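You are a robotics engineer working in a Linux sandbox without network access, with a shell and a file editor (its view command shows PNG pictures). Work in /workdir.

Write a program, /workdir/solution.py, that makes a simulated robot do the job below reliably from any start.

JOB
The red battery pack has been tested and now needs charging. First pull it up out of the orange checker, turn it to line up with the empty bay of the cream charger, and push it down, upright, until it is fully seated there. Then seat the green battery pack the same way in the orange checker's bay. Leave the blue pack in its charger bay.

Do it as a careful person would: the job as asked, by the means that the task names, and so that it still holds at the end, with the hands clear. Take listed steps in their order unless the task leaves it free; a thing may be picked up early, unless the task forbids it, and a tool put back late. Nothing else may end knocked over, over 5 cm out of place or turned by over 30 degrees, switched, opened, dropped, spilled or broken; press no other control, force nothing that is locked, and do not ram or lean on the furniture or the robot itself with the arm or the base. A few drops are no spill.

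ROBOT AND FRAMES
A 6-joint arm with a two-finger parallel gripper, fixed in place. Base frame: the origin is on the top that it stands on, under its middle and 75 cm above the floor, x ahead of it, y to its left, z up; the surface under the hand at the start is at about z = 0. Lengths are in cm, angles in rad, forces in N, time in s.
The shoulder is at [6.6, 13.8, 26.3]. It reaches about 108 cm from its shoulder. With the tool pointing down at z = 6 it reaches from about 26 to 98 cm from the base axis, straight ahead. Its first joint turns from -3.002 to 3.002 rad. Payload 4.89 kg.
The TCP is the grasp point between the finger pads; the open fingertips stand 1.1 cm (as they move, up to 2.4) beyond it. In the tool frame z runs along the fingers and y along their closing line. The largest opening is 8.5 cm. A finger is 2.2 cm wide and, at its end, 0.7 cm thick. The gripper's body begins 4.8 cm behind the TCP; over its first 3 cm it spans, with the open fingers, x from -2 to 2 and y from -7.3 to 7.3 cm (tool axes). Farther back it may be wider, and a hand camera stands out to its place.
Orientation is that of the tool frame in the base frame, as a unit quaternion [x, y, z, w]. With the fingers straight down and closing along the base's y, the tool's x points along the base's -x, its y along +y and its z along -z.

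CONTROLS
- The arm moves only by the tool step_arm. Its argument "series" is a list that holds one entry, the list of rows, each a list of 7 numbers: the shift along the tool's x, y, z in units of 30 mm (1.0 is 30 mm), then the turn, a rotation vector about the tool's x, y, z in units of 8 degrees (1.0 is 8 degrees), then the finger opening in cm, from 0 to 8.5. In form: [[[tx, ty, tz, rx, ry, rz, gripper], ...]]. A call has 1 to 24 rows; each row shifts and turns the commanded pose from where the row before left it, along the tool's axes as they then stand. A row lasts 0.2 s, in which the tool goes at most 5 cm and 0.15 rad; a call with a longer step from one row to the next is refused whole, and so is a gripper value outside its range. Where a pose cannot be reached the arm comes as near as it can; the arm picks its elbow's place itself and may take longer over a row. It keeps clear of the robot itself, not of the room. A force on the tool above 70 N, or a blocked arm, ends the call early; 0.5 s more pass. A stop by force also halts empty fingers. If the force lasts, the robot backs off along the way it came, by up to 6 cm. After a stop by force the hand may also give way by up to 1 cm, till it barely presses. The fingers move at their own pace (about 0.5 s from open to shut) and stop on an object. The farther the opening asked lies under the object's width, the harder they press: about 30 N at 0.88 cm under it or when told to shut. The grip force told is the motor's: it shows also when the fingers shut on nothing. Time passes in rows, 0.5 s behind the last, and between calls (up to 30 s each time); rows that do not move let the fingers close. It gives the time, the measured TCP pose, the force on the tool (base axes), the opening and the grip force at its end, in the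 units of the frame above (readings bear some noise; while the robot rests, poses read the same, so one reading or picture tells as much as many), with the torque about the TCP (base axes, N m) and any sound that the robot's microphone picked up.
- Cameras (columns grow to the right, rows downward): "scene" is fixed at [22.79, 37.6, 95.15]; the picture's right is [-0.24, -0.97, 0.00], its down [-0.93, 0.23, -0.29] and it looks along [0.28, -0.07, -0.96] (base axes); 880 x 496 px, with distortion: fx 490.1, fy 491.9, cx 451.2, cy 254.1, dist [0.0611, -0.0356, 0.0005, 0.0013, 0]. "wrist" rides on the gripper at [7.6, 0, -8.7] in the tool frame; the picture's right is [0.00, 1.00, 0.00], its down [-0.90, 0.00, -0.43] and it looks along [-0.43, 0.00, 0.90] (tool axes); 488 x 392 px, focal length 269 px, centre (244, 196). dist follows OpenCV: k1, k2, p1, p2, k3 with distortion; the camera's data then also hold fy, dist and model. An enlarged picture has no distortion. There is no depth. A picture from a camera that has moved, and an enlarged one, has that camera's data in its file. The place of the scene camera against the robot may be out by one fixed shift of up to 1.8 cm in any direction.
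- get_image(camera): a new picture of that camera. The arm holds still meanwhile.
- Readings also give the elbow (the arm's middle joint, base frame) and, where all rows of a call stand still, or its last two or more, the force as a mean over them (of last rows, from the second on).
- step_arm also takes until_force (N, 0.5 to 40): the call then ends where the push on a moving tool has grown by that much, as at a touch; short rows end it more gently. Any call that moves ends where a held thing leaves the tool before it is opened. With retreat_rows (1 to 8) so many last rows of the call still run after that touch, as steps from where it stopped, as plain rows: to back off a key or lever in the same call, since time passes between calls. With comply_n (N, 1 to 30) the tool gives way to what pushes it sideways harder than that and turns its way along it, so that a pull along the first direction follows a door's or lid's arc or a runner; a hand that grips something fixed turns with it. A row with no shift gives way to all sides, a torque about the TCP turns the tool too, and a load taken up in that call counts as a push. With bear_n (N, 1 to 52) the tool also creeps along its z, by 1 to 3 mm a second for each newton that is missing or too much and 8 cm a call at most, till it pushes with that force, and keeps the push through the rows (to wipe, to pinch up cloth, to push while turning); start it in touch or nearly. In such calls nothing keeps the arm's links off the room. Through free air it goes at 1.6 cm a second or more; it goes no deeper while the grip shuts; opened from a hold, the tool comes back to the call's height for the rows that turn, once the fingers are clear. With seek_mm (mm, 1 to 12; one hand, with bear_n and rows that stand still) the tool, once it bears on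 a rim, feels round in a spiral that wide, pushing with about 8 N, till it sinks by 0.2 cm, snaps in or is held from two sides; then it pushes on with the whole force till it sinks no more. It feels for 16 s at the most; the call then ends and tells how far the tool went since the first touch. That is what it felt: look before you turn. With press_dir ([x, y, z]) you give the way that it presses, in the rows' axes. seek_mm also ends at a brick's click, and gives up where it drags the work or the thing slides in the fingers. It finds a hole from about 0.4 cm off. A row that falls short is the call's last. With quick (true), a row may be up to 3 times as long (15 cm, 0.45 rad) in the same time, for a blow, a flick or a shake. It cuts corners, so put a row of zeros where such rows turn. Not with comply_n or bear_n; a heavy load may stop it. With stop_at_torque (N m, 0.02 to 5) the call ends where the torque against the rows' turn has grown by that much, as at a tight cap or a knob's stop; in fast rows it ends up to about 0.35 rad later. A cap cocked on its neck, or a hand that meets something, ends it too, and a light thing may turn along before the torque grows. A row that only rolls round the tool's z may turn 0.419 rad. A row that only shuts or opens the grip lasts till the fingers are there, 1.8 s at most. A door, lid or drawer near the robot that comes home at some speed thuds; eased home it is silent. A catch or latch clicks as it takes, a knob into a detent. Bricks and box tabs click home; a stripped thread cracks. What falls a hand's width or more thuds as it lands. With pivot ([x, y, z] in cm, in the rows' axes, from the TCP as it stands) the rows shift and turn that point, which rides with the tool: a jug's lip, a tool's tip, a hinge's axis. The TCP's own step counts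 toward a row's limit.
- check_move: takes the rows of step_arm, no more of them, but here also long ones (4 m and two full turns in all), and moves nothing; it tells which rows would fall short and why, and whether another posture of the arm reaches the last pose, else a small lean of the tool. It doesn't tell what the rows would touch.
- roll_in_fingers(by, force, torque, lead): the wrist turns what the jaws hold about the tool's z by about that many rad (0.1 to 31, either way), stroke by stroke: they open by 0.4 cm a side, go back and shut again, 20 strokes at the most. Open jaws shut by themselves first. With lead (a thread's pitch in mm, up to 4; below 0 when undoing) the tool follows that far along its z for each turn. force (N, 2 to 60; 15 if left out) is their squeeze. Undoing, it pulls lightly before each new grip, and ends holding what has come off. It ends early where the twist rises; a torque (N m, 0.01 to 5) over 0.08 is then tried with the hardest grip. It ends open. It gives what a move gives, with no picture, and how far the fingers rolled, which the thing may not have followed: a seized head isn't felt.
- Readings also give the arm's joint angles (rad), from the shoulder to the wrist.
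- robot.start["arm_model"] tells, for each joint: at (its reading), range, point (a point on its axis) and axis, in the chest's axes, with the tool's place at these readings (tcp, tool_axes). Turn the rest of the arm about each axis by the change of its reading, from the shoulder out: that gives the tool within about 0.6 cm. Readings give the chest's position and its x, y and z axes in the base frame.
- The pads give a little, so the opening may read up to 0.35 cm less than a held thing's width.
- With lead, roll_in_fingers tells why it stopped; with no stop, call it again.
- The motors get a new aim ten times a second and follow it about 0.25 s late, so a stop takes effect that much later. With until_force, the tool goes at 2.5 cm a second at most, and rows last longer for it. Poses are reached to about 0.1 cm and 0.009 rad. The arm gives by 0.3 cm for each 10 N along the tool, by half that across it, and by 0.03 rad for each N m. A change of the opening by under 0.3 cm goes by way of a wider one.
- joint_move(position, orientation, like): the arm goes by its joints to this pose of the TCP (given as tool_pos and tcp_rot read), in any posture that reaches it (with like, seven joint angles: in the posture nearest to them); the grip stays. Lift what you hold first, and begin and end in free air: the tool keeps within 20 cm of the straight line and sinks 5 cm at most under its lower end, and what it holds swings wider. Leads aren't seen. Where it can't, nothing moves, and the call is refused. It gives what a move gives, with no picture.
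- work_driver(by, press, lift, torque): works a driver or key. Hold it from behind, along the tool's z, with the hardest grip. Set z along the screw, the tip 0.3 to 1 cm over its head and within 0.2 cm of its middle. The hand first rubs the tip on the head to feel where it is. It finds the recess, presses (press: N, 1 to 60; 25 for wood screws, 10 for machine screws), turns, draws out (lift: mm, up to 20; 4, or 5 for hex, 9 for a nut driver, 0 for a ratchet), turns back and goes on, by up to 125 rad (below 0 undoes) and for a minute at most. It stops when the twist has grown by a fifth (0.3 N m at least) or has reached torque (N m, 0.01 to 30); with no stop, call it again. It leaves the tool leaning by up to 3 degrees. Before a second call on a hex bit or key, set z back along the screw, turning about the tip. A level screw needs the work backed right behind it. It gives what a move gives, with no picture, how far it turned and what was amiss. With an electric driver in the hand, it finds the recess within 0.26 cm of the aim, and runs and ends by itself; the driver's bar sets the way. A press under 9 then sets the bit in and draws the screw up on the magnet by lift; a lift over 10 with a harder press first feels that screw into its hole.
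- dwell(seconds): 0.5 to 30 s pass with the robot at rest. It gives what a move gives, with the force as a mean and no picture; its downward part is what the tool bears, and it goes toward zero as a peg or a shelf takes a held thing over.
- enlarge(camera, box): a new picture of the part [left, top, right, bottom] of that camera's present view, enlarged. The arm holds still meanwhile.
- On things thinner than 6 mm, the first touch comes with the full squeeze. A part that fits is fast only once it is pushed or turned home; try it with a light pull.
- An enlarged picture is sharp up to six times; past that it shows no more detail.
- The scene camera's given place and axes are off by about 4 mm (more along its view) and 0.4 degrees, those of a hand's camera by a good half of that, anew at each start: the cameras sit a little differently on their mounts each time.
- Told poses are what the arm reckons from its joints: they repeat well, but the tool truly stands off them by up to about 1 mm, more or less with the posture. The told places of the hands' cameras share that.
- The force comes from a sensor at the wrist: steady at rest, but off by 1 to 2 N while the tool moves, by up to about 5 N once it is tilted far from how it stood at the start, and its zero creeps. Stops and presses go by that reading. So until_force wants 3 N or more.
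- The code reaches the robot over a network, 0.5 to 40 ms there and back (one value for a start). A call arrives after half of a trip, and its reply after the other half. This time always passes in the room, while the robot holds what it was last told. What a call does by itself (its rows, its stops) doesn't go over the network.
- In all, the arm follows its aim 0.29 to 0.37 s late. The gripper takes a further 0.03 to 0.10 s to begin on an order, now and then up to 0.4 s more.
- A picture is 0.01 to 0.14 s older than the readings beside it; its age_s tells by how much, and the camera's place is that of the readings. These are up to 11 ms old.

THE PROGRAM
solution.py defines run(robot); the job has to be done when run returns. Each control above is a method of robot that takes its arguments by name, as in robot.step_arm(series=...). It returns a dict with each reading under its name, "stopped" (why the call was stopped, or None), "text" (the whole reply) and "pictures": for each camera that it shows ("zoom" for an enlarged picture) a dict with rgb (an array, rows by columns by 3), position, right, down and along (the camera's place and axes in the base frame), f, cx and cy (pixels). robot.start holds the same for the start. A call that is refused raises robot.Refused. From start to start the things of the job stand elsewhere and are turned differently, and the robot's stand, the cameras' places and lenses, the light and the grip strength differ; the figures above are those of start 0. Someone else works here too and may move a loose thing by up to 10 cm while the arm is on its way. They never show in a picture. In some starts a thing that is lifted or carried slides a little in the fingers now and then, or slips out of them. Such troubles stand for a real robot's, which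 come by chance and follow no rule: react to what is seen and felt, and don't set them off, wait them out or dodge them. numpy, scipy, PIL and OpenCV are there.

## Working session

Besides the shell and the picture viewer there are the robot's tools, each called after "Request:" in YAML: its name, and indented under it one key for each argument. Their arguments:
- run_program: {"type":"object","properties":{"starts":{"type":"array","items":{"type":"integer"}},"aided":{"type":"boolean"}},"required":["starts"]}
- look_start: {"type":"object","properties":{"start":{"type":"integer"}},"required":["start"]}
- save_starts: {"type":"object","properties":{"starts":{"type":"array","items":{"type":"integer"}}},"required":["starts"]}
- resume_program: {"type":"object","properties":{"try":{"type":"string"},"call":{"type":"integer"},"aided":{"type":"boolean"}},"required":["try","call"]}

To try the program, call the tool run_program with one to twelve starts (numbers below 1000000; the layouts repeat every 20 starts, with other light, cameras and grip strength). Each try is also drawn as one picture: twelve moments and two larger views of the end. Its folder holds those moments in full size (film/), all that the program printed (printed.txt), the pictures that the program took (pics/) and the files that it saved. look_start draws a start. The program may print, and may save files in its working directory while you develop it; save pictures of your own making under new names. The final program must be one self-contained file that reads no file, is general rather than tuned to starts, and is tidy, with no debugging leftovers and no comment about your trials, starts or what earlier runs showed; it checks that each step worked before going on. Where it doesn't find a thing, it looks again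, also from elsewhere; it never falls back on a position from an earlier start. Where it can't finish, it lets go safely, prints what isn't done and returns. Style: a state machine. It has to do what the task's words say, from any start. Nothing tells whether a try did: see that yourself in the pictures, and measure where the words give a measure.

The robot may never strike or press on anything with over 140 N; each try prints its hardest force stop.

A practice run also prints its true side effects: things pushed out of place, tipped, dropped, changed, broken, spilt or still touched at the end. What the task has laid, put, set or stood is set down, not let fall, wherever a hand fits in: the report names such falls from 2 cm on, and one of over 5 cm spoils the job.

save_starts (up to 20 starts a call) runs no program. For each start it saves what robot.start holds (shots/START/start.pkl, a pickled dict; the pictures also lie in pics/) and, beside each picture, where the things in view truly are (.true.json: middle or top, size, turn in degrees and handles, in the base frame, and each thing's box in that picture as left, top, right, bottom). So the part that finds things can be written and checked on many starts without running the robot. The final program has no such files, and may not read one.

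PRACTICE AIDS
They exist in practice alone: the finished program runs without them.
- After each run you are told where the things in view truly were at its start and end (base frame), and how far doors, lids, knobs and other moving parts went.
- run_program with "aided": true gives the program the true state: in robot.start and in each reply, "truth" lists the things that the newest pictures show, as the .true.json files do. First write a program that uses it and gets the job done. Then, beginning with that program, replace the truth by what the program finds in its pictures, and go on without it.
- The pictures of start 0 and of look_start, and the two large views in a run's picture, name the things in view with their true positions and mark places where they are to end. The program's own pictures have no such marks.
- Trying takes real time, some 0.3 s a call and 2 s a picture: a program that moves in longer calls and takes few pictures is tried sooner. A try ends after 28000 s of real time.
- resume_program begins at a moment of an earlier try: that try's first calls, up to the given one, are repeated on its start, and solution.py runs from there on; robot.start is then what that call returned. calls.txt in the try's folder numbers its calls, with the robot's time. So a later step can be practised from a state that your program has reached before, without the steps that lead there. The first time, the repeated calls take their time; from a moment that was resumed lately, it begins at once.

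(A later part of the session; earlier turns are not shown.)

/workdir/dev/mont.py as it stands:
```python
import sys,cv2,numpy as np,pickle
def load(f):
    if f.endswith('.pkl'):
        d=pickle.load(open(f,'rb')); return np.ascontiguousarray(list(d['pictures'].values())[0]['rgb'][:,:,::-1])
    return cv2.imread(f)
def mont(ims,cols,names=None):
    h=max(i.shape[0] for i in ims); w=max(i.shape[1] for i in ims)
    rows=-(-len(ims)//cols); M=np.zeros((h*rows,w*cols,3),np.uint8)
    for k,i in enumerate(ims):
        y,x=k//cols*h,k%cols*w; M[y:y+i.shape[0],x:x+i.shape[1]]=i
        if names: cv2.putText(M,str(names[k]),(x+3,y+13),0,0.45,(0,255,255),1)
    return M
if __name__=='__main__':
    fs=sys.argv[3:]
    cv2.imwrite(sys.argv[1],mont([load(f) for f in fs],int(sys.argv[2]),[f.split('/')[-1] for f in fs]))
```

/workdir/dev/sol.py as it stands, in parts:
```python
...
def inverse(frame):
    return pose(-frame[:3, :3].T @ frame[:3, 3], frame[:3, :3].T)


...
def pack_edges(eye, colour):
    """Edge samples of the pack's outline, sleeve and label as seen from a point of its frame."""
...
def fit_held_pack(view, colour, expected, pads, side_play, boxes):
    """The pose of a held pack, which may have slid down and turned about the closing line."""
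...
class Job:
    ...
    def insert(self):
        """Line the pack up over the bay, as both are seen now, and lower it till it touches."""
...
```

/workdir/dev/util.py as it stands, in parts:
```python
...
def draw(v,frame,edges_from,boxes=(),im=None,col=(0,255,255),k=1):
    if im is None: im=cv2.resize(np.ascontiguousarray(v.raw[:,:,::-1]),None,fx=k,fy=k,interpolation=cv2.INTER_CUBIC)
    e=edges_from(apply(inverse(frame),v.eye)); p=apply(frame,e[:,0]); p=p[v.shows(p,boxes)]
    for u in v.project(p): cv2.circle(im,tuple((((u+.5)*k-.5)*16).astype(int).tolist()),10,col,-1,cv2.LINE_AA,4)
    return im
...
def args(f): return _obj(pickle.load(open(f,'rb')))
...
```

Request:
run_program:
  starts: [18,19,120,222,323,426,528,629]
  aided: false

```text
start 18: the program ran to its end; ended at 156 s after 95 calls; force stops 0; side effects: none; picture: runs/018_start18/film.png
truly, at the start (base frame, cm): battery pack middle [8.0, 69.2, 5.2], turned 0.0 degrees; second charger bay top [28.2, 77.0, 1.6], turned -90.0 degrees; battery pack middle [9.0, 54.9, 3.6], turned 2.0 degrees; rubber foot middle [51.3, 58.3, 23.4], turned -105.0 degrees; rubber foot middle [53.7, 60.0, 23.4], turned -93.0 degrees; soldering station switch middle [45.0, 36.5, 9.4], slid to 0.0 (shut 0.0, open 1.0); lid middle [54.0, 48.5, 14.4], turned -90.0 degrees; top right parts cabinet drawer middle [56.7, 58.9, 24.8], slid to 0.0 (shut 0.0, open 12.5); washer middle [52.3, 60.1, 15.9], turned -77.0 degrees; rubber foot middle [58.5, 58.4, 23.4], turned -89.0 degrees; nylon bush middle [51.3, 68.7, 23.4], turned -79.0 degrees; second right parts cabinet drawer middle [56.7, 58.9, 17.5], slid to 0.0 (shut 0.0, open 12.5); washer middle [56.9, 58.9, 15.9], turned -90.0 degrees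; rinsing beaker middle [43.0, 50.0, 3.8], turned -90.0 degrees; nylon bush middle [53.7, 69.3, 23.4], turned -96.0 degrees; flux brush middle [34.2, 42.5, 0.4], turned -8.0 degrees
truly, at the end (base frame, cm): battery pack middle [28.2, 77.2, 5.2], turned -89.0 degrees; second charger bay top [28.2, 77.0, 1.6], turned -90.0 degrees; battery pack middle [8.0, 69.1, 5.2], turned 0.0 degrees; checker bay top [8.0, 69.2, 1.6], turned 0.0 degrees; checker button middle [8.0, 63.2, 1.8], slid to -0.0 (shut 0.0, open 0.2); pack checker middle [8.0, 66.6, 1.9], turned 0.0 degrees; charger switch middle [24.2, 76.3, 2.2], slid to 0.0 (shut 0.0, open 1.0); battery pack middle [28.2, 83.0, 5.2], turned -90.0 degrees; bench scale middle [26.0, 53.5, 0.9], turned -90.0 degrees; pack charger middle [26.1, 80.0, 1.9], turned -90.0 degrees; pack charger plug middle [31.0, 95.8, 12.0], turned 0.0 degrees; pack charger cord middle [29.7, 92.2, 2.6]; nylon bush middle [51.3, 68.7, 23.4], turned -79.0 degrees; board brush middle [43.0, 59.0, 1.7], turned -90.0 degrees; rubber foot middle [51.3, 58.3, 23.4], turned -105.0 degrees
truly, parts that move: soldering station switch slides from 0 (shut) to 10 (open) mm: 0 at the start, 0 to 0 on the way, 0 at the end; top right parts cabinet drawer slides from 0 (shut) to 125 (open) mm: 0 at the start, 0 to 0 on the way, 0 at the end; second right parts cabinet drawer slides from 0 (shut) to 125 (open) mm: 0 at the start, 0 to 0 on the way, 0 at the end; checker button slides from 0 (shut) to 2 (open) mm: -0 at the start, -0 to -0 on the way, -0 at the end; charger switch slides from 0 (shut) to 10 (open) mm: 0 at the start, 0 to 0 on the way, 0 at the end; bench scale tare button slides from 0 (shut) to 2 (open) mm: -0 at the start, -0 to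 -0 on the way, -0 at the end; heat dial turns from 0 (shut) to 180 (open) degrees: 0 at the start, 0 to 0 on the way, 0 at the end
Done: the red pack is seated in the charger and the green pack in the checker.
surv find plan gras lift lift carr carr carr inse pres chec find plan gras lift carr lift carr inse pres chec fina

start 19: the program ran to its end; ended at 154 s after 91 calls; force stops 0; side effects: none; picture: runs/018_start19/film.png
truly, at the start (base frame, cm): battery pack middle [36.2, -47.5, 5.2], turned -135.0 degrees; second charger bay top [27.4, -67.3, 1.6], turned 135.0 degrees; battery pack middle [45.3, -39.3, 3.6], turned -126.0 degrees; checker bay top [36.2, -47.5, 1.6], turned -135.0 degrees; rubber foot middle [-2.0, -70.4, 23.4], turned 120.0 degrees; soldering station switch middle [-13.1, -50.6, 9.4], slid to 0.0 (shut 0.0, open 1.0); bench scale middle [12.4, -49.1, 0.9], turned 135.0 degrees; bench scale tare button middle [14.6, -39.2, 1.9], slid to -0.0 (shut 0.0, open 0.2); lid middle [-11.0, -65.4, 14.4], turned 135.0 degrees; flux brush middle [-1.2, -47.2, 0.4], turned -143.0 degrees; washer middle [-1.5, -72.4, 15.9], turned 148.0 degrees; rinsing beaker middle [-2.1, -58.7, 3.8], turned 135.0 degrees; top right parts cabinet drawer middle [-5.5, -74.7, 24.8], slid to 0.0 (shut 0.0, open 12.5); iron cord middle [-1.9, -35.9, 0.7]; heat dial middle [-12.2, -45.9, 2.7], turned to 0.0 degrees (shut 0.0, open 180.0); nylon bush middle [5.2, -77.7, 23.4], turned 146.0 degrees
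truly, at the end (base frame, cm): battery pack middle [27.6, -67.4, 5.2], turned 135.0 degrees; second charger bay top [27.4, -67.3, 1.6], turned 135.0 degrees; battery pack middle [36.3, -47.6, 5.2], turned -135.0 degrees; checker bay top [36.2, -47.5, 1.6], turned -135.0 degrees; checker button middle [32.0, -43.3, 1.8], slid to -0.0 (shut 0.0, open 0.2); pack checker middle [34.4, -45.7, 1.9], turned -135.0 degrees; charger switch middle [29.8, -64.0, 2.2], slid to 0.0 (shut 0.0, open 1.0); bench scale tare button middle [14.6, -39.2, 1.9], slid to -0.0 (shut 0.0, open 0.2); battery pack middle [31.7, -71.6, 5.2], turned 135.0 degrees; bench scale middle [12.4, -49.1, 0.9], turned 135.0 degrees; pack charger middle [31.0, -68.0, 1.9], turned 135.0 degrees; pack charger plug middle [38.8, -82.6, 12.0], turned -135.0 degrees; pack charger cord middle [37.2, -79.1, 2.6]; nylon bush middle [5.2, -77.7, 23.4], turned 146.0 degrees; board brush middle [4.2, -65.1, 1.7], turned 135.0 degrees; rubber foot middle [-2.0, -70.4, 23.4], turned 120.0 degrees
truly, parts that move: soldering station switch slides from 0 (shut) to 10 (open) mm: 0 at the start, 0 to 0 on the way, 0 at the end; bench scale tare button slides from 0 (shut) to 2 (open) mm: -0 at the start, -0 to -0 on the way, -0 at the end; top right parts cabinet drawer slides from 0 (shut) to 125 (open) mm: 0 at the start, 0 to 0 on the way, 0 at the end; heat dial turns from 0 (shut) to 180 (open) degrees: 0 at the start, 0 to 0 on the way, 0 at the end; checker button slides from 0 (shut) to 2 (open) mm: -0 at the start, -0 to -0 on the way, -0 at the end; charger switch slides from 0 (shut) to 10 (open) mm: 0 at the start, 0 to 0 on the way, 0 at the end; third second parts cabinet drawer slides from 0 (shut) to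 125 (open) mm: 0 at the start, 0 to 0 on the way, 0 at the end; bottom second parts cabinet drawer slides from 0 (shut) to 125 (open) mm: 0 at the start, 0 to 0 on the way, 0 at the end
Done: the red pack is seated in the charger and the green pack in the checker.
surv find plan gras lift carr carr carr inse pres chec find plan gras lift carr carr inse pres chec fina

start 120: the program ran to its end; ended at 176 s after 115 calls; force stops 0; side effects: none; picture: runs/018_start120/film.png
truly, at the start (base frame, cm): battery pack middle [54.6, 50.3, 5.2], turned -45.0 degrees; second charger bay top [74.4, 41.6, 1.6], turned -135.0 degrees; battery pack middle [32.7, 40.2, 3.6], turned -109.0 degrees; checker bay top [54.6, 50.3, 1.6], turned -45.0 degrees; bench scale tare button middle [46.2, 28.7, 1.9], slid to -0.0 (shut 0.0, open 0.2); bench scale middle [56.2, 26.5, 0.9], turned -135.0 degrees; nylon bush middle [84.8, 19.4, 23.4], turned -124.0 degrees; checker button middle [50.3, 46.1, 1.8], slid to -0.0 (shut 0.0, open 0.2); washer middle [79.5, 12.7, 15.9], turned -122.0 degrees; flux brush middle [54.3, 13.0, 0.4], turned -53.0 degrees; rinsing beaker middle [65.8, 12.0, 3.8], turned -135.0 degrees; soldering station switch middle [57.6, 1.1, 9.4], slid to 0.0 (shut 0.0, open 1.0); pack checker middle [52.8, 48.5, 1.9], turned -45.0 degrees; lid middle [72.5, 3.2, 14.4], turned -135.0 degrees; iron cord middle [42.9, 12.3, 0.7]; board brush middle [72.1, 18.4, 1.7], turned -135.0 degrees
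truly, at the end (base frame, cm): battery pack middle [74.6, 41.7, 5.2], turned -135.0 degrees; second charger bay top [74.4, 41.6, 1.6], turned -135.0 degrees; battery pack middle [55.5, 49.5, 5.2], turned -49.0 degrees; checker bay top [55.3, 49.6, 1.6], turned -49.0 degrees; checker button middle [50.8, 45.6, 1.8], slid to -0.0 (shut 0.0, open 0.2); pack checker middle [53.3, 47.9, 1.9], turned -49.0 degrees; charger switch middle [71.1, 43.9, 2.2], slid to 0.0 (shut 0.0, open 1.0); bench scale tare button middle [46.2, 28.7, 1.9], slid to -0.0 (shut 0.0, open 0.2); battery pack middle [78.6, 45.8, 5.2], turned -135.0 degrees; bench scale middle [56.2, 26.5, 0.9], turned -135.0 degrees; pack charger middle [75.0, 45.2, 1.9], turned -135.0 degrees; pack charger plug middle [89.7, 52.9, 12.0], turned -45.0 degrees; pack charger cord middle [86.2, 51.3, 2.6]; nylon bush middle [84.8, 19.4, 23.4], turned -124.0 degrees; board brush middle [72.1, 18.4, 1.7], turned -135.0 degrees; nut middle [86.3, 19.5, 16.2], turned -81.0 degrees
truly, parts that move: bench scale tare button slides from 0 (shut) to 2 (open) mm: -0 at the start, -0 to -0 on the way, -0 at the end; checker button slides from 0 (shut) to 2 (open) mm: -0 at the start, -0 to -0 on the way, -0 at the end; soldering station switch slides from 0 (shut) to 10 (open) mm: 0 at the start, 0 to 0 on the way, 0 at the end; charger switch slides from 0 (shut) to 10 (open) mm: 0 at the start, 0 to 0 on the way, 0 at the end; top drawer unit drawer slides from 0 (shut) to 455 (open) mm: 0 at the start, 0 to 0 on the way, 0 at the end; heat dial turns from 0 (shut) to 180 (open) degrees: 0 at the start, 0 to 0 on the way, 0 at the end
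Done: the red pack is seated in the charger and the green pack in the checker.
surv find plan gras lift carr lift carr carr inse lift carr inse lift carr inse pres chec find plan gras lift carr lift carr inse lift carr inse pres chec fina

start 222: the program ran to its end; ended at 176 s after 101 calls; force stops 0; side effects: none; picture: runs/018_start222/film.png
truly, at the start (base frame, cm): battery pack middle [8.0, 79.2, 5.2], turned 0.0 degrees; second charger bay top [28.2, 87.0, 1.6], turned -90.0 degrees; battery pack middle [10.3, 45.4, 3.6], turned 133.0 degrees; soldering iron middle [37.1, 33.0, 4.2], turned -90.0 degrees; soldering station switch middle [45.0, 46.5, 9.4], slid to 0.0 (shut 0.0, open 1.0); brass wool middle [41.5, 24.5, 2.0], slid to -0.0 (shut 0.0, open 1.0); iron stand middle [36.0, 33.0, 2.9], turned -90.0 degrees; brass wool tip cleaner middle [41.5, 24.5, 1.4], turned -90.0 degrees; fan rotor middle [53.0, 15.0, 8.1], turned to 0.0 degrees (shut 0.0, open 360.0); wire offcut middle [32.4, 26.1, 0.1], turned -19.0 degrees; heat dial middle [41.1, 43.8, 2.7], turned to 0.0 degrees (shut 0.0, open 180.0); fume extractor middle [53.0, 15.0, 7.3], turned -90.0 degrees; soldering station middle [48.5, 46.0, 4.4], turned -90.0 degrees; green motor driver board middle [25.0, 19.5, 2.5], turned -90.0 degrees; screw terminal middle [40.0, 17.8, 0.5], turned -57.0 degrees; fume extractor plug middle [65.3, 24.0, 12.0], turned -90.0 degrees
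truly, at the end (base frame, cm): battery pack middle [28.2, 87.2, 5.2], turned -90.0 degrees; second charger bay top [28.2, 87.0, 1.6], turned -90.0 degrees; battery pack middle [8.0, 79.3, 5.2], turned 0.0 degrees; checker bay top [8.0, 79.2, 1.6], turned 0.0 degrees; checker button middle [8.0, 73.2, 1.8], slid to -0.0 (shut 0.0, open 0.2); pack checker middle [8.0, 76.6, 1.9], turned 0.0 degrees; charger switch middle [24.2, 86.3, 2.2], slid to 0.0 (shut 0.0, open 1.0); bench scale tare button middle [17.4, 58.0, 1.9], slid to -0.0 (shut 0.0, open 0.2); battery pack middle [28.2, 93.0, 5.2], turned -90.0 degrees; bench scale middle [26.0, 63.5, 0.9], turned -90.0 degrees; pack charger middle [26.1, 90.0, 1.9], turned -90.0 degrees; pack charger plug middle [31.0, 105.8, 12.0], turned 0.0 degrees; pack charger cord middle [29.7, 102.2, 2.6]; nylon bush middle [51.2, 78.7, 23.4], turned -79.0 degrees; board brush middle [43.0, 69.0, 1.7], turned -90.0 degrees; rubber foot middle [51.3, 68.4, 23.4], turned -105.0 degrees
truly, parts that move: soldering station switch slides from 0 (shut) to 10 (open) mm: 0 at the start, 0 to 0 on the way, 0 at the end; brass wool slides from 0 (shut) to 10 (open) mm: -0 at the start, -0 to -0 on the way, -0 at the end; fan rotor turns from 0 (shut) to 360 (open) degrees: 0 at the start, 0 to 0 on the way, 0 at the end; heat dial turns from 0 (shut) to 180 (open) degrees: 0 at the start, 0 to 0 on the way, 0 at the end; checker button slides from 0 (shut) to 2 (open) mm: -0 at the start, -0 to -0 on the way, -0 at the end; charger switch slides from 0 (shut) to 10 (open) mm: 0 at the start, 0 to 0 on the way, 0 at the end; bench scale tare button slides from 0 (shut) to 2 (open) mm: -0 at the start, -0 to -0 on the way, -0 at the end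; sprung jaw of the board holder slides from 0 (shut) to 14 (open) mm: 3.8 at the start, 3.8 to 3.8 on the way, 3.8 at the end
Done: the red pack is seated in the charger and the green pack in the checker.
surv find plan gras lift carr carr carr inse pres chec find plan gras lift carr carr inse pres chec fina

start 323: the program ran to its end; ended at 275 s after 156 calls; force stops 0; side effects: none; picture: runs/018_start323/film.png
truly, at the start (base frame, cm): battery pack middle [64.2, -3.0, 5.2], turned -90.0 degrees; second charger bay top [72.0, -23.2, 1.6], turned -180.0 degrees; battery pack middle [36.9, 3.8, 3.6], turned -9.0 degrees; rubber foot middle [53.4, -46.3, 23.4], turned 165.0 degrees; soldering station switch middle [31.5, -40.0, 9.4], slid to 0.0 (shut 0.0, open 1.0); lid middle [43.5, -49.0, 14.4], turned -180.0 degrees; top right parts cabinet drawer middle [54.0, -51.7, 24.8], slid to 0.0 (shut 0.0, open 12.5); washer middle [55.2, -47.3, 15.9], turned -167.0 degrees; rinsing beaker middle [45.0, -38.0, 3.8], turned -180.0 degrees; flux brush middle [37.5, -29.2, 0.4], turned -98.0 degrees; heat dial middle [28.8, -36.1, 2.7], turned to 0.0 degrees (shut 0.0, open 180.0); second right parts cabinet drawer middle [54.0, -51.7, 17.5], slid to 0.0 (shut 0.0, open 12.5); soldering station middle [31.0, -43.5, 4.4], turned 180.0 degrees; iron cord middle [29.0, -21.7, 0.7]; bench scale middle [48.5, -21.0, 0.9], turned -180.0 degrees; alcohol bottle middle [43.5, -49.0, 7.4], turned -180.0 degrees
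truly, at the end (base frame, cm): battery pack middle [72.1, -23.3, 5.2], turned 179.0 degrees; second charger bay top [72.0, -23.2, 1.6], turned -180.0 degrees; battery pack middle [64.3, -5.6, 5.2], turned -95.0 degrees; checker bay top [64.2, -5.6, 1.6], turned -94.0 degrees; checker button middle [58.2, -5.2, 1.8], slid to -0.0 (shut 0.0, open 0.2); pack checker middle [61.6, -5.4, 1.9], turned -94.0 degrees; charger switch middle [71.3, -19.2, 2.2], slid to 0.0 (shut 0.0, open 1.0); bench scale tare button middle [43.0, -12.4, 1.9], slid to -0.0 (shut 0.0, open 0.2); bench scale middle [48.5, -21.0, 0.9], turned -180.0 degrees; pack charger middle [75.0, -21.1, 1.9], turned -180.0 degrees; pack charger plug middle [90.8, -26.0, 12.0], turned -90.0 degrees; pack charger cord middle [87.2, -24.7, 2.6]; board brush middle [54.0, -38.0, 1.7], turned -180.0 degrees; rubber foot middle [53.4, -46.3, 23.4], turned 165.0 degrees; nut middle [64.9, -47.3, 16.2], turned -126.0 degrees; washer middle [55.2, -47.3, 15.9], turned -167.0 degrees
truly, parts that move: soldering station switch slides from 0 (shut) to 10 (open) mm: 0 at the start, 0 to 0 on the way, 0 at the end; top right parts cabinet drawer slides from 0 (shut) to 125 (open) mm: 0 at the start, 0 to 0 on the way, 0 at the end; heat dial turns from 0 (shut) to 180 (open) degrees: 0 at the start, 0 to 0 on the way, 0 at the end; second right parts cabinet drawer slides from 0 (shut) to 125 (open) mm: 0 at the start, 0 to 0 on the way, 0 at the end; checker button slides from 0 (shut) to 2 (open) mm: -0 at the start, -0 to -0 on the way, -0 at the end; charger switch slides from 0 (shut) to 10 (open) mm: 0 at the start, 0 to 0 on the way, 0 at the end; bench scale tare button slides from 0 (shut) to 2 (open) mm: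 -0 at the start, -0 to -0 on the way, -0 at the end; second second parts cabinet drawer slides from 0 (shut) to 125 (open) mm: 0 at the start, 0 to 0 on the way, 0 at the end
The red pack has slipped; taking it afresh.
The green pack has slipped; taking it afresh.
Done: the red pack is seated in the charger and the green pack in the checker.
surv find plan gras lift carr carr reco find plan gras lift set_ find plan gras lift carr carr inse pres chec find plan gras lift carr reco find plan gras lift carr carr inse pres chec fina

start 426: the program ran to its end; ended at 158 s after 91 calls; force stops 0; side effects: none; picture: runs/018_start426/film.png
truly, at the start (base frame, cm): battery pack middle [69.2, -8.0, 5.2], turned -90.0 degrees; second charger bay top [77.0, -28.2, 1.6], turned -180.0 degrees; battery pack middle [60.5, 9.4, 3.6], turned 13.0 degrees; checker bay top [69.2, -8.0, 1.6], turned -90.0 degrees; bench scale tare button middle [48.0, -17.4, 1.9], slid to -0.0 (shut 0.0, open 0.2); bench scale middle [53.5, -26.0, 0.9], turned -180.0 degrees; checker button middle [63.2, -8.0, 1.8], slid to -0.0 (shut 0.0, open 0.2); iron cord middle [34.0, -26.7, 0.7]; pack checker middle [66.6, -8.0, 1.9], turned -90.0 degrees; flux brush middle [42.5, -34.2, 0.4], turned -98.0 degrees; soldering station switch middle [36.5, -45.0, 9.4], slid to 0.0 (shut 0.0, open 1.0); rubber foot middle [58.4, -51.3, 23.4], turned 165.0 degrees; soldering iron middle [23.0, -37.1, 4.2], turned -180.0 degrees; rinsing beaker middle [50.0, -43.0, 3.8], turned -180.0 degrees; heat dial middle [33.8, -41.1, 2.7], turned to 0.0 degrees (shut 0.0, open 180.0)
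truly, at the end (base frame, cm): battery pack middle [77.1, -28.2, 5.2], turned 180.0 degrees; second charger bay top [77.0, -28.2, 1.6], turned -180.0 degrees; battery pack middle [69.2, -8.0, 5.2], turned -90.0 degrees; checker bay top [69.2, -8.0, 1.6], turned -90.0 degrees; checker button middle [63.2, -8.0, 1.8], slid to -0.0 (shut 0.0, open 0.2); pack checker middle [66.6, -8.0, 1.9], turned -90.0 degrees; charger switch middle [76.3, -24.2, 2.2], slid to 0.0 (shut 0.0, open 1.0); bench scale tare button middle [48.0, -17.4, 1.9], slid to -0.0 (shut 0.0, open 0.2); battery pack middle [83.0, -28.2, 5.2], turned -180.0 degrees; bench scale middle [53.5, -26.0, 0.9], turned -180.0 degrees; pack charger middle [80.0, -26.1, 1.9], turned -180.0 degrees; pack charger cord middle [92.2, -29.7, 2.6]; nylon bush middle [68.7, -51.2, 23.4], turned -169.0 degrees; board brush middle [59.0, -43.0, 1.7], turned -180.0 degrees; rubber foot middle [58.4, -51.3, 23.4], turned 165.0 degrees
truly, parts that move: bench scale tare button slides from 0 (shut) to 2 (open) mm: -0 at the start, -0 to -0 on the way, -0 at the end; checker button slides from 0 (shut) to 2 (open) mm: -0 at the start, -0 to -0 on the way, -0 at the end; soldering station switch slides from 0 (shut) to 10 (open) mm: 0 at the start, 0 to 0 on the way, 0 at the end; heat dial turns from 0 (shut) to 180 (open) degrees: 0 at the start, 0 to 0 on the way, 0 at the end; charger switch slides from 0 (shut) to 10 (open) mm: 0 at the start, 0 to 0 on the way, 0 at the end; second second parts cabinet drawer slides from 0 (shut) to 125 (open) mm: 0 at the start, 0 to 0 on the way, 0 at the end; third second parts cabinet drawer slides from 0 (shut) to 125 (open) mm: 0 at the start, 0 to 0 on the way, 0 at the end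; bottom second parts cabinet drawer slides from 0 (shut) to 125 (open) mm: 0 at the start, 0 to 0 on the way, 0 at the end
Done: the red pack is seated in the charger and the green pack in the checker.
surv find plan gras lift carr carr carr inse pres chec find plan gras lift carr carr inse pres chec fina

start 528: the program ran to its end; ended at 158 s after 92 calls; force stops 0; side effects: none; picture: runs/018_start528/film.png
truly, at the start (base frame, cm): battery pack middle [51.0, 39.7, 5.2], turned -45.0 degrees; second charger bay top [70.8, 31.0, 1.6], turned -135.0 degrees; battery pack middle [35.8, 39.7, 3.6], turned 69.0 degrees; checker button middle [46.8, 35.5, 1.8], slid to -0.0 (shut 0.0, open 0.2); pack checker middle [49.2, 37.9, 1.9], turned -45.0 degrees; charger switch middle [67.5, 33.3, 2.2], slid to 0.0 (shut 0.0, open 1.0); battery pack middle [75.1, 35.2, 5.2], turned -135.0 degrees; pack charger middle [71.5, 34.6, 1.9], turned -135.0 degrees; bench scale tare button middle [42.7, 18.1, 1.9], slid to -0.0 (shut 0.0, open 0.2); bench scale middle [52.7, 15.9, 0.9], turned -135.0 degrees; pack charger plug middle [86.1, 42.3, 12.0], turned -45.0 degrees; pack charger cord middle [82.6, 40.7, 2.6]; board brush middle [68.6, 7.8, 1.7], turned -135.0 degrees; rinsing beaker middle [62.2, 1.4, 3.8], turned -135.0 degrees; flux brush middle [50.7, 2.4, 0.4], turned -53.0 degrees; iron cord middle [39.4, 1.7, 0.7]
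truly, at the end (base frame, cm): battery pack middle [71.0, 31.1, 5.2], turned -135.0 degrees; second charger bay top [70.9, 31.0, 1.6], turned -135.0 degrees; battery pack middle [51.1, 39.7, 5.2], turned -45.0 degrees; checker bay top [51.1, 39.8, 1.6], turned -45.0 degrees; checker button middle [46.8, 35.5, 1.8], slid to -0.0 (shut 0.0, open 0.2); pack checker middle [49.2, 37.9, 1.9], turned -45.0 degrees; charger switch middle [67.5, 33.3, 2.2], slid to 0.0 (shut 0.0, open 1.0); battery pack middle [75.1, 35.2, 5.2], turned -135.0 degrees; bench scale middle [52.7, 15.9, 0.9], turned -135.0 degrees; pack charger middle [71.5, 34.6, 1.9], turned -135.0 degrees; pack charger plug middle [86.1, 42.3, 12.0], turned -45.0 degrees; pack charger cord middle [82.6, 40.7, 2.6]; board brush middle [68.6, 7.8, 1.7], turned -135.0 degrees
truly, parts that move: checker button slides from 0 (shut) to 2 (open) mm: -0 at the start, -0 to -0 on the way, -0 at the end; charger switch slides from 0 (shut) to 10 (open) mm: 0 at the start, 0 to 0 on the way, 0 at the end; bench scale tare button slides from 0 (shut) to 2 (open) mm: -0 at the start, -0 to -0 on the way, -0 at the end; second second parts cabinet drawer slides from 0 (shut) to 125 (open) mm: 0 at the start, 0 to 0 on the way, 0 at the end; third second parts cabinet drawer slides from 0 (shut) to 125 (open) mm: 0 at the start, 0 to 0 on the way, 0 at the end; soldering station switch slides from 0 (shut) to 10 (open) mm: 0 at the start, 0 to 0 on the way, 0 at the end; bottom second parts cabinet drawer slides from 0 (shut) to 125 (open) mm: 0 at the start, 0 to 0 on the way, 0 at the end; second third parts cabinet drawer slides from 0 (shut) to 125 (open) mm: 0 at the start, 0 to 0 on the way, 0 at the end
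Done: the red pack is seated in the charger and the green pack in the checker.
surv find plan gras lift carr carr carr inse pres chec find plan gras lift carr carr inse pres chec fina

start 629: the program ran to its end; ended at 160 s after 92 calls; force stops 0; side effects: none; picture: runs/018_start629/film.png
truly, at the start (base frame, cm): battery pack middle [8.0, 84.2, 5.2], turned 0.0 degrees; second charger bay top [28.2, 92.0, 1.6], turned -90.0 degrees; battery pack middle [10.6, 55.8, 3.6], turned 67.0 degrees; checker bay top [8.0, 84.2, 1.6], turned 0.0 degrees; bench scale tare button middle [17.4, 63.0, 1.9], slid to -0.0 (shut 0.0, open 0.2); checker button middle [8.0, 78.2, 1.8], slid to -0.0 (shut 0.0, open 0.2); pack checker middle [8.0, 81.6, 1.9], turned 0.0 degrees; bench scale middle [26.0, 68.5, 0.9], turned -90.0 degrees; iron cord middle [26.7, 49.0, 0.7]; flux brush middle [34.2, 57.5, 0.4], turned -8.0 degrees; charger switch middle [24.2, 91.3, 2.2], slid to 0.0 (shut 0.0, open 1.0)
truly, at the end (base frame, cm): battery pack middle [28.3, 92.2, 5.2], turned -90.0 degrees; second charger bay top [28.2, 92.0, 1.6], turned -90.0 degrees; battery pack middle [8.1, 84.3, 5.2], turned 0.0 degrees; checker bay top [8.0, 84.2, 1.6], turned 0.0 degrees; checker button middle [8.0, 78.2, 1.8], slid to -0.0 (shut 0.0, open 0.2); pack checker middle [8.0, 81.6, 1.9], turned 0.0 degrees; charger switch middle [24.2, 91.3, 2.2], slid to 0.0 (shut 0.0, open 1.0); bench scale tare button middle [17.4, 63.0, 1.9], slid to -0.0 (shut 0.0, open 0.2); battery pack middle [28.2, 98.0, 5.2], turned -90.0 degrees; bench scale middle [26.0, 68.5, 0.9], turned -90.0 degrees; pack charger middle [26.1, 95.0, 1.9], turned -90.0 degrees; pack charger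 plug middle [31.0, 110.8, 12.0], turned 0.0 degrees; pack charger cord middle [29.7, 107.2, 2.6]; board brush middle [43.0, 74.0, 1.7], turned -90.0 degrees
truly, parts that move: bench scale tare button slides from 0 (shut) to 2 (open) mm: -0 at the start, -0 to -0 on the way, -0 at the end; checker button slides from 0 (shut) to 2 (open) mm: -0 at the start, -0 to -0 on the way, -0 at the end; charger switch slides from 0 (shut) to 10 (open) mm: 0 at the start, 0 to 0 on the way, 0 at the end; third second parts cabinet drawer slides from 0 (shut) to 125 (open) mm: 0 at the start, 0 to 0 on the way, 0 at the end; third left parts cabinet drawer slides from 0 (shut) to 125 (open) mm: 0 at the start, 0 to 0 on the way, 0 at the end; bottom second parts cabinet drawer slides from 0 (shut) to 125 (open) mm: 0 at the start, 0 to 0 on the way, 0 at the end; heat dial turns from 0 (shut) to 180 (open) degrees: 0 at the start, 0 to 0 on the way, 0 at the end; bottom third parts cabinet drawer slides from 0 (shut) to 125 (open) mm: 0 at the start, 0 to 0 on the way, 0 at the end
Done: the red pack is seated in the charger and the green pack in the checker.
surv find plan gras lift carr carr carr inse pres chec find plan gras lift carr carr inse pres chec fina
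```

```bash
cd /workdir && for r in 018_start120 018_start323; do echo == $r; awk '/^GRASP/{s=1} s' runs/$r/log.txt | grep -v "spot_packs" | awk '/^CHECK_SEAT/{c=1} /^GRASP/{c=0} /^FIND_PACK/{c=1} !c' | sed -e 's/  */ /g' -e 's/stopped in//' | cut -c1-130 | head -78; done
```

```text
== 018_start120
GRASP
 step 28 13 t 56.1 [54.63, 50.37, 12.98] F [-0.3, -0.4, 0.5] w 4.79 0.1 
 fit_pack #29 (<[54.63 50.37 5.2 ] yaw -44 tilt 0>, 0.89) 0.1s
 step 30 14 t 59.8 [54.64, 50.39, 6.85] F [0.0, 0.0, 0.5] w 4.79 0.1 
 fit_pack #31 (<[54.62 50.32 5.2 ] yaw -44 tilt 0>, 0.88) 0.2s
 step 32 3 t 61.5 [54.65, 50.39, 6.85] F [0.4, 0.1, 0.8] w 2.21 41.0 
LIFT
 step 33 8 t 63.8 [54.61, 50.39, 10.02] F [-0.3, -0.3, -1.3] w 2.21 40.4 
 fit_held_pack #34 (<[54.63 50.36 8.35] yaw -44 tilt 0>, 0.97) 0.3s
CARRY
 step 35 2 t 65.2 [55.37, 49.28, 10.1] F [-1.1, 0.0, 0.4] w 2.21 40.4 
 fit_held_pack #36 (<[55.47 49.17 7.55] yaw -50 tilt 12>, 0.67) 0.3s
LIFT
 step 37 4 t 67.0 [55.34, 49.27, 11.24] F [-0.5, 0.2, -1.1] w 2.21 40.6 
 fit_held_pack #38 (<[55.36 49.25 8.83] yaw -50 tilt 9>, 0.89) 0.3s
CARRY
 step 39 15 t 71.3 [71.62, 38.86, 10.76] F [0.0, -0.5, -0.3] w 2.21 40.7 
 fit_held_pack #40 (<[71.9 39.13 8.45] yaw -135 tilt 0>, 0.89) 0.3s
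CARRY
 step 41 4 t 73.2 [74.28, 41.46, 10.74] F [-0.7, -0.3, -0.5] w 2.21 41.1 
 fit_held_pack #42 (<[74.53 41.7 8.44] yaw -135 tilt 0>, 0.80) 0.4s
INSERT
 fit_device #43 (<[75.16 45.36 0. ] yaw -135 tilt 0>, 1.00) 0.1s
 step 44 20 t 75.2 [74.36, 41.56, 10.27] F [0.1, -0.2, 1.6] w 2.21 41.1  row 4: the force on the tool changed by 
 fit_held_pack #45 (<[74.61 41.81 7.95] yaw -135 tilt 0>, 0.72) 0.4s
LIFT
 step 46 2 t 76.6 [74.28, 41.48, 10.7] F [0.1, -0.1, 0.0] w 2.21 40.8 
 fit_held_pack #47 (<[74.52 41.71 8.46] yaw -135 tilt 0>, 0.91) 0.3s
CARRY
 step 48 2 t 78.0 [74.35, 41.55, 10.63] F [-0.4, -0.3, 0.1] w 2.21 40.8 
 fit_held_pack #49 (<[74.56 41.78 8.41] yaw -135 tilt 0>, 0.89) 0.3s
INSERT
 fit_device #50 (<[75.15 45.35 0. ] yaw -135 tilt 0>, 1.00) 0.1s
 step 51 20 t 80.0 [74.37, 41.52, 10.29] F [0.1, -0.1, 1.4] w 2.21 40.6  row 5: the force on the tool changed by 
 fit_held_pack #52 (<[74.58 41.73 8.02] yaw -135 tilt 0>, 0.72) 0.3s
LIFT
 step 53 2 t 81.5 [74.36, 41.53, 10.65] F [-0.4, -0.4, -0.3] w 2.21 40.7 
 fit_held_pack #54 (<[74.55 41.72 8.42] yaw -135 tilt 0>, 0.75) 0.3s
CARRY
 step 55 2 t 83.0 [74.27, 41.58, 10.62] F [-0.2, -0.2, -0.5] w 2.21 40.5 
 fit_held_pack #56 (<[74.47 41.77 8.43] yaw -134 tilt 0>, 0.89) 0.4s
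INSERT
 fit_device #57 (<[75.11 45.35 0. ] yaw -135 tilt 0>, 1.00) 0.1s
 step 58 21 t 86.9 [74.16, 41.33, 8.08] F [-0.2, -0.6, 1.1] w 2.21 41.4  row 14: the force on the tool changed b 
 fit_held_pack #59 (<[74.38 41.54 6.01] yaw -135 tilt 2>, 0.82) 0.3s
PRESS
 step 60 4 t 88.7 [74.16, 41.31, 8.04] F [-1.0, -0.8, 9.7] w 2.21 40.5 
 step 61 4 t 90.1 [74.16, 41.27, 8.01] F [-4.7, -2.9, 19.6] w 2.21 41.1 
 step 62 3 t 92.5 [74.15, 41.27, 8.02] F [-0.2, -0.4, 0.6] w 4.79 0.0 
 step 63 5 t 94.1 [74.16, 41.37, 11.94] F [-0.5, -0.5, 0.2] w 4.79 0.1 
 step 64 3 t 95.6 [74.16, 41.38, 11.94] F [-0.3, -0.5, 0.3] w 8.51 0.1 
GRASP
 step 77 20 t 124.7 [32.83, 40.3, 13.01] F [-0.3, 0.0, 0.4] w 4.79 0.1 
 fit_pack #78 (<[32.82 40.33 3.6 ] yaw -109 tilt 0>, 0.93) 0.2s
 step 79 17 t 129.0 [32.85, 40.31, 5.2] F [0.0, -0.3, 0.6] w 4.79 0.1 
 fit_pack #80 (<[32.84 40.35 3.6 ] yaw -109 tilt 0>, 0.97) 0.2s
 step 81 3 t 130.8 [32.85, 40.31, 5.21] F [-0.3, -0.2, 0.9] w 2.21 40.8 
LIFT
 step 82 11 t 133.7 [32.85, 40.31, 9.96] F [-0.1, 0.0, -0.6] w 2.21 40.7 
 fit_held_pack #83 (<[32.85 40.3 8.32] yaw -109 tilt 0>, 0.98) 0.3s
CARRY
 step 84 17 t 138.8 [51.85, 53.18, 10.04] F [-0.8, 0.6, 0.9] w 2.21 41.2 
 fit_held_pack #85 (<[51.8 53.27 4.1 ] yaw -45 tilt 13>, 0.94) 0.3s
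LIFT
 step 86 11 t 142.0 [51.82, 53.15, 14.63] F [0.0, -0.2, -0.9] w 2.21 41.1 
 fit_held_pack #87 (<[51.76 53.18 8.65] yaw -45 tilt 13>, 0.94) 0.3s
CARRY
 step 88 3 t 143.6 [53.84, 51.34, 14.35] F [-0.2, -0.3, -1.3] w 2.21 40.8 
 fit_held_pack #89 (<[54.51 50.67 8.51] yaw -45 tilt 3>, 0.84) 0.3s
INSERT
 fit_device #90 (<[53.39 47.92 0. ] yaw -48 tilt 0>, 0.97) 0.1s
LIFT
 step 91 2 t 145.2 [53.84, 51.35, 14.32] F [-0.7, -0.2, -1.5] w 2.21 40.8 
 fit_held_pack #92 (<[54.53 50.67 8.42] yaw -45 tilt 3>, 0.89) 0.3s
CARRY
 step 93 2 t 146.7 [54.46, 50.6, 14.19] F [-0.3, -0.6, -1.4] w 2.21 40.4 
 fit_held_pack #94 (<[55.34 49.66 8.44] yaw -48 tilt 0>, 0.91) 0.3s
INSERT
== 018_start323
GRASP
 step 41 10 t 91.9 [64.19, -3.04, 12.99] F [0.6, 0.0, -0.7] w 4.79 0.0 
 fit_pack #42 (<[64.17 -3.08 5.2 ] yaw -90 tilt 0>, 0.89) 0.2s
 step 43 14 t 95.6 [64.2, -3.12, 6.8] F [0.5, 0.8, 0.1] w 4.79 0.0 
 fit_pack #44 (<[64.21 -3.04 5.2 ] yaw -90 tilt 0>, 0.90) 0.3s
 step 45 3 t 97.6 [64.2, -3.12, 6.82] F [0.3, 0.4, 0.8] w 2.2 29.6 
LIFT
 step 46 8 t 99.8 [64.16, -3.11, 9.98] F [0.6, 0.3, -1.7] w 2.2 29.8 
 fit_held_pack #47 (<[64.17 -3.03 8.36] yaw -90 tilt 0>, 0.98) 0.4s
CARRY
 step 48 2 t 101.4 [63.82, -4.6, 10.04] F [-0.1, 1.4, -0.5] w 2.2 29.9 
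 fit_held_pack #49 (<[63.83 -4.54 8.43] yaw -96 tilt 0>, 1.00) 0.3s
CARRY
 step 50 15 t 105.8 [68.16, -23.26, 10.05] F [-1.0, 0.7, 0.3] w 0.0 22.2 
RECOVER
 step 51 3 t 107.5 [68.16, -23.26, 10.06] F [-0.2, 0.7, 0.4] w 4.82 0.0 
 step 52 3 t 108.8 [68.19, -23.25, 13.02] F [0.2, 0.2, -0.8] w 4.82 0.1 
 step 53 3 t 110.2 [68.19, -23.25, 13.02] F [0.4, 0.1, -0.3] w 8.53 0.1 
GRASP
 step 60 14 t 123.6 [66.41, -24.19, 13.01] F [0.1, -0.1, 0.2] w 4.82 0.1 
 fit_pack #61 (<[ 66.35 -24.15 3.6 ] yaw -177 tilt 0>, 0.95) 0.2s
 step 62 17 t 127.9 [66.32, -24.13, 5.21] F [0.8, 0.7, 0.1] w 4.82 0.1 
 fit_pack #63 (<[ 66.34 -24.14 3.6 ] yaw -177 tilt 0>, 0.97) 0.3s
 step 64 3 t 129.6 [66.32, -24.13, 5.23] F [0.3, 0.0, 0.8] w 2.2 29.6 
LIFT
 step 65 11 t 132.5 [66.32, -24.11, 10.01] F [-0.4, 1.1, -1.1] w 2.2 30.1 
 fit_held_pack #66 (<[ 66.37 -24.12 4.85] yaw -177 tilt 0>, 1.00) 0.3s
SET_DOWN
 step 67 12 t 134.8 [66.34, -24.11, 8.84] F [0.3, 0.7, 0.3] w 2.2 29.6  row 7: the force on the tool changed by 
 step 68 3 t 136.6 [66.34, -24.11, 8.84] F [0.1, 0.6, 0.3] w 4.82 0.1 
 step 69 4 t 138.1 [66.32, -24.09, 13.02] F [0.1, -0.1, -0.2] w 4.82 0.1 
 step 70 3 t 139.8 [66.32, -24.09, 13.02] F [-0.3, 0.0, -0.6] w 8.53 0.0 
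GRASP
 step 77 14 t 153.6 [66.41, -24.21, 13.03] F [-0.8, 0.8, -0.1] w 4.82 0.1 
 fit_pack #78 (<[ 66.44 -24.19 3.6 ] yaw -177 tilt 0>, 0.96) 0.3s
 step 79 17 t 158.0 [66.46, -24.19, 5.23] F [-0.2, -0.4, -0.8] w 4.82 0.0 
 fit_pack #80 (<[ 66.44 -24.19 3.6 ] yaw -178 tilt 0>, 0.96) 0.2s
 step 81 3 t 159.9 [66.47, -24.2, 5.25] F [0.4, 0.7, 0.0] w 2.2 29.7 
LIFT
 step 82 11 t 162.8 [66.43, -24.16, 10.05] F [-0.1, 0.3, -1.8] w 2.2 29.7 
 fit_held_pack #83 (<[ 66.39 -24.16 8.43] yaw -177 tilt 0>, 0.98) 0.3s
CARRY
 step 84 4 t 164.6 [68.27, -23.23, 9.98] F [0.0, 0.6, -1.7] w 2.2 29.3 
 fit_held_pack #85 (<[ 68.24 -23.22 8.35] yaw 180 tilt 0>, 0.95) 0.3s
CARRY
 step 86 4 t 166.6 [72.14, -23.28, 10.04] F [-0.2, 0.3, -1.4] w 2.2 29.8 
 fit_held_pack #87 (<[ 72.1 -23.27 8.4 ] yaw -180 tilt 0>, 0.80) 0.3s
INSERT
 fit_device #88 (<[ 75.1 -21.13 0. ] yaw 180 tilt 0>, 1.00) 0.1s
 step 89 20 t 170.7 [72.12, -23.25, 6.85] F [0.7, -0.1, 0.8] w 2.2 30.2  row 16: the force on the tool changed b 
 fit_held_pack #90 (<[ 72.1 -23.26 5.24] yaw 180 tilt 0>, 1.00) 0.3s
PRESS
 step 91 4 t 172.4 [72.14, -23.27, 6.85] F [-1.8, 0.9, 11.2] w 2.2 30.0 
 step 92 3 t 174.7 [72.14, -23.26, 6.85] F [0.6, -0.4, 0.7] w 4.79 0.1 
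 step 93 5 t 176.4 [72.15, -23.24, 12.43] F [0.4, 0.4, -0.6] w 4.79 0.1 
 step 94 3 t 177.8 [72.15, -23.24, 12.42] F [0.6, -0.2, -0.4] w 8.53 0.0 
GRASP
 step 107 3 t 201.0 [36.83, 3.82, 13.02] F [-0.4, -0.6, 0.1] w 4.79 0.0 
 fit_pack #108 (<[36.89 3.72 3.6 ] yaw -9 tilt 0>, 0.98) 0.2s
 step 109 17 t 205.3 [36.95, 3.62, 5.25] F [-0.3, 0.5, 0.6] w 4.79 0.1 
 fit_pack #110 (<[36.85 3.75 3.6 ] yaw -9 tilt 0>, 0.99) 0.2s
 step 111 3 t 207.0 [36.97, 3.62, 5.28] F [0.0, 1.0, 0.0] w 2.2 30.0 
LIFT
 step 112 11 t 209.9 [36.92, 3.66, 10.05] F [-1.0, 0.3, -0.9] w 2.2 29.7 
 fit_held_pack #113 (<[36.81 3.69 8.38] yaw -9 tilt 0>, 1.00) 0.3s
CARRY
 step 114 20 t 215.5 [64.19, 0.7, 9.99] F [-0.1, 0.5, -1.3] w 2.2 29.9 
 fit_held_pack #115 (<[64.16 0.66 4.39] yaw -90 tilt 5>, 0.63) 0.3s
RECOVER
 step 116 24 t 217.0 [64.18, 0.69, 9.75] F [-0.4, 0.8, 1.3] w 2.2 29.3  row 3: the force on the tool changed by 
 step 117 3 t 218.5 [64.18, 0.69, 9.74] F [-0.1, 0.0, 0.7] w 4.79 0.0 
 step 118 4 t 219.9 [64.22, 0.7, 13.07] F [-0.2, 0.7, -0.4] w 4.79 0.0 
 step 119 3 t 221.4 [64.22, 0.7, 13.07] F [-0.5, 0.9, -1.1] w 8.5 0.2 
GRASP
 step 126 14 t 236.0 [63.89, 0.07, 12.97] F [-0.6, -0.1, -0.1] w 4.79 0.0 
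 fit_pack #127 (<[63.86 0.07 3.6 ] yaw -92 tilt 0>, 0.83) 0.2s
 step 128 17 t 240.3 [63.84, 0.04, 5.21] F [-0.6, 0.1, 0.1] w 4.79 0.1 
 fit_pack #129 (<[63.84 0.11 3.6 ] yaw -92 tilt 0>, 0.93) 0.2s
```

```bash
cd /workdir && python3 - <<'E'
import sys; sys.path.insert(0,'/workdir/dev')
from util import *
ims=[];names=[]
def fit(im,h=460): k=min(h/im.shape[0],460/im.shape[1]); return cv2.resize(im,None,fx=k,fy=k,interpolation=cv2.INTER_AREA)
for n in (34,36,38,40,42,47,56,59):
    a=args(f'runs/018_start120/{n:03d}_fit_held_pack.pkl'); v=a[0]; p,s=fit_held_pack(*a)
    im=np.ascontiguousarray((255*(np.clip(v.rgb,0,255)/255)**0.6).astype(np.uint8)[:,:,::-1])
    im=draw(v,p,lambda e:pack_edges(e,a[1]),a[5],im=im)
    h=inverse(a[3])@p; print(n,h[:3,3],np.degrees(np.arctan2(h[0,2],-h[2,2])).round(1),round(s,2),im.shape)
    ims.append(fit(im)); names.append(f'{n}')
cv2.imwrite('/workdir/dev/a.png',mont(ims,4,names))
E
awk '/step 129/{s=1} s' runs/018_start323/log.txt | sed -e 's/  */ /g' | cut -c1-130 | head -24; grep "fit_device #12[0-9]" runs/018_start323/log.txt | head -3
```

```text
34 [ 0.04 -0.    0.46] 0.2 0.97 (392, 488, 3)
36 [0.15 0.   1.34] -12.6 0.67 (392, 488, 3)
38 [0.03 0.   1.2 ] -9.0 0.89 (392, 488, 3)
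40 [-0.01  0.    1.14] -9.0 0.89 (392, 488, 3)
42 [0.   0.   1.12] -8.7 0.8 (392, 488, 3)
47 [0.01 0.   1.06] -8.5 0.91 (392, 488, 3)
56 [0.06 0.   1.  ] -8.3 0.89 (392, 488, 3)
59 [0.01 0.   0.89] -6.4 0.82 (392, 488, 3)
    fit_device #121 (<[61.7  -4.49  0.  ] yaw -94 tilt 0>, 0.75) 0.3s
    fit_device #121 (<[61.63 -5.48  0.  ] yaw -94 tilt 0>, 0.96) 0.1s
    fit_device #121 (<[ 75.1  -21.13   0.  ] yaw 180 tilt 0>, 0.00) 0.0s
```

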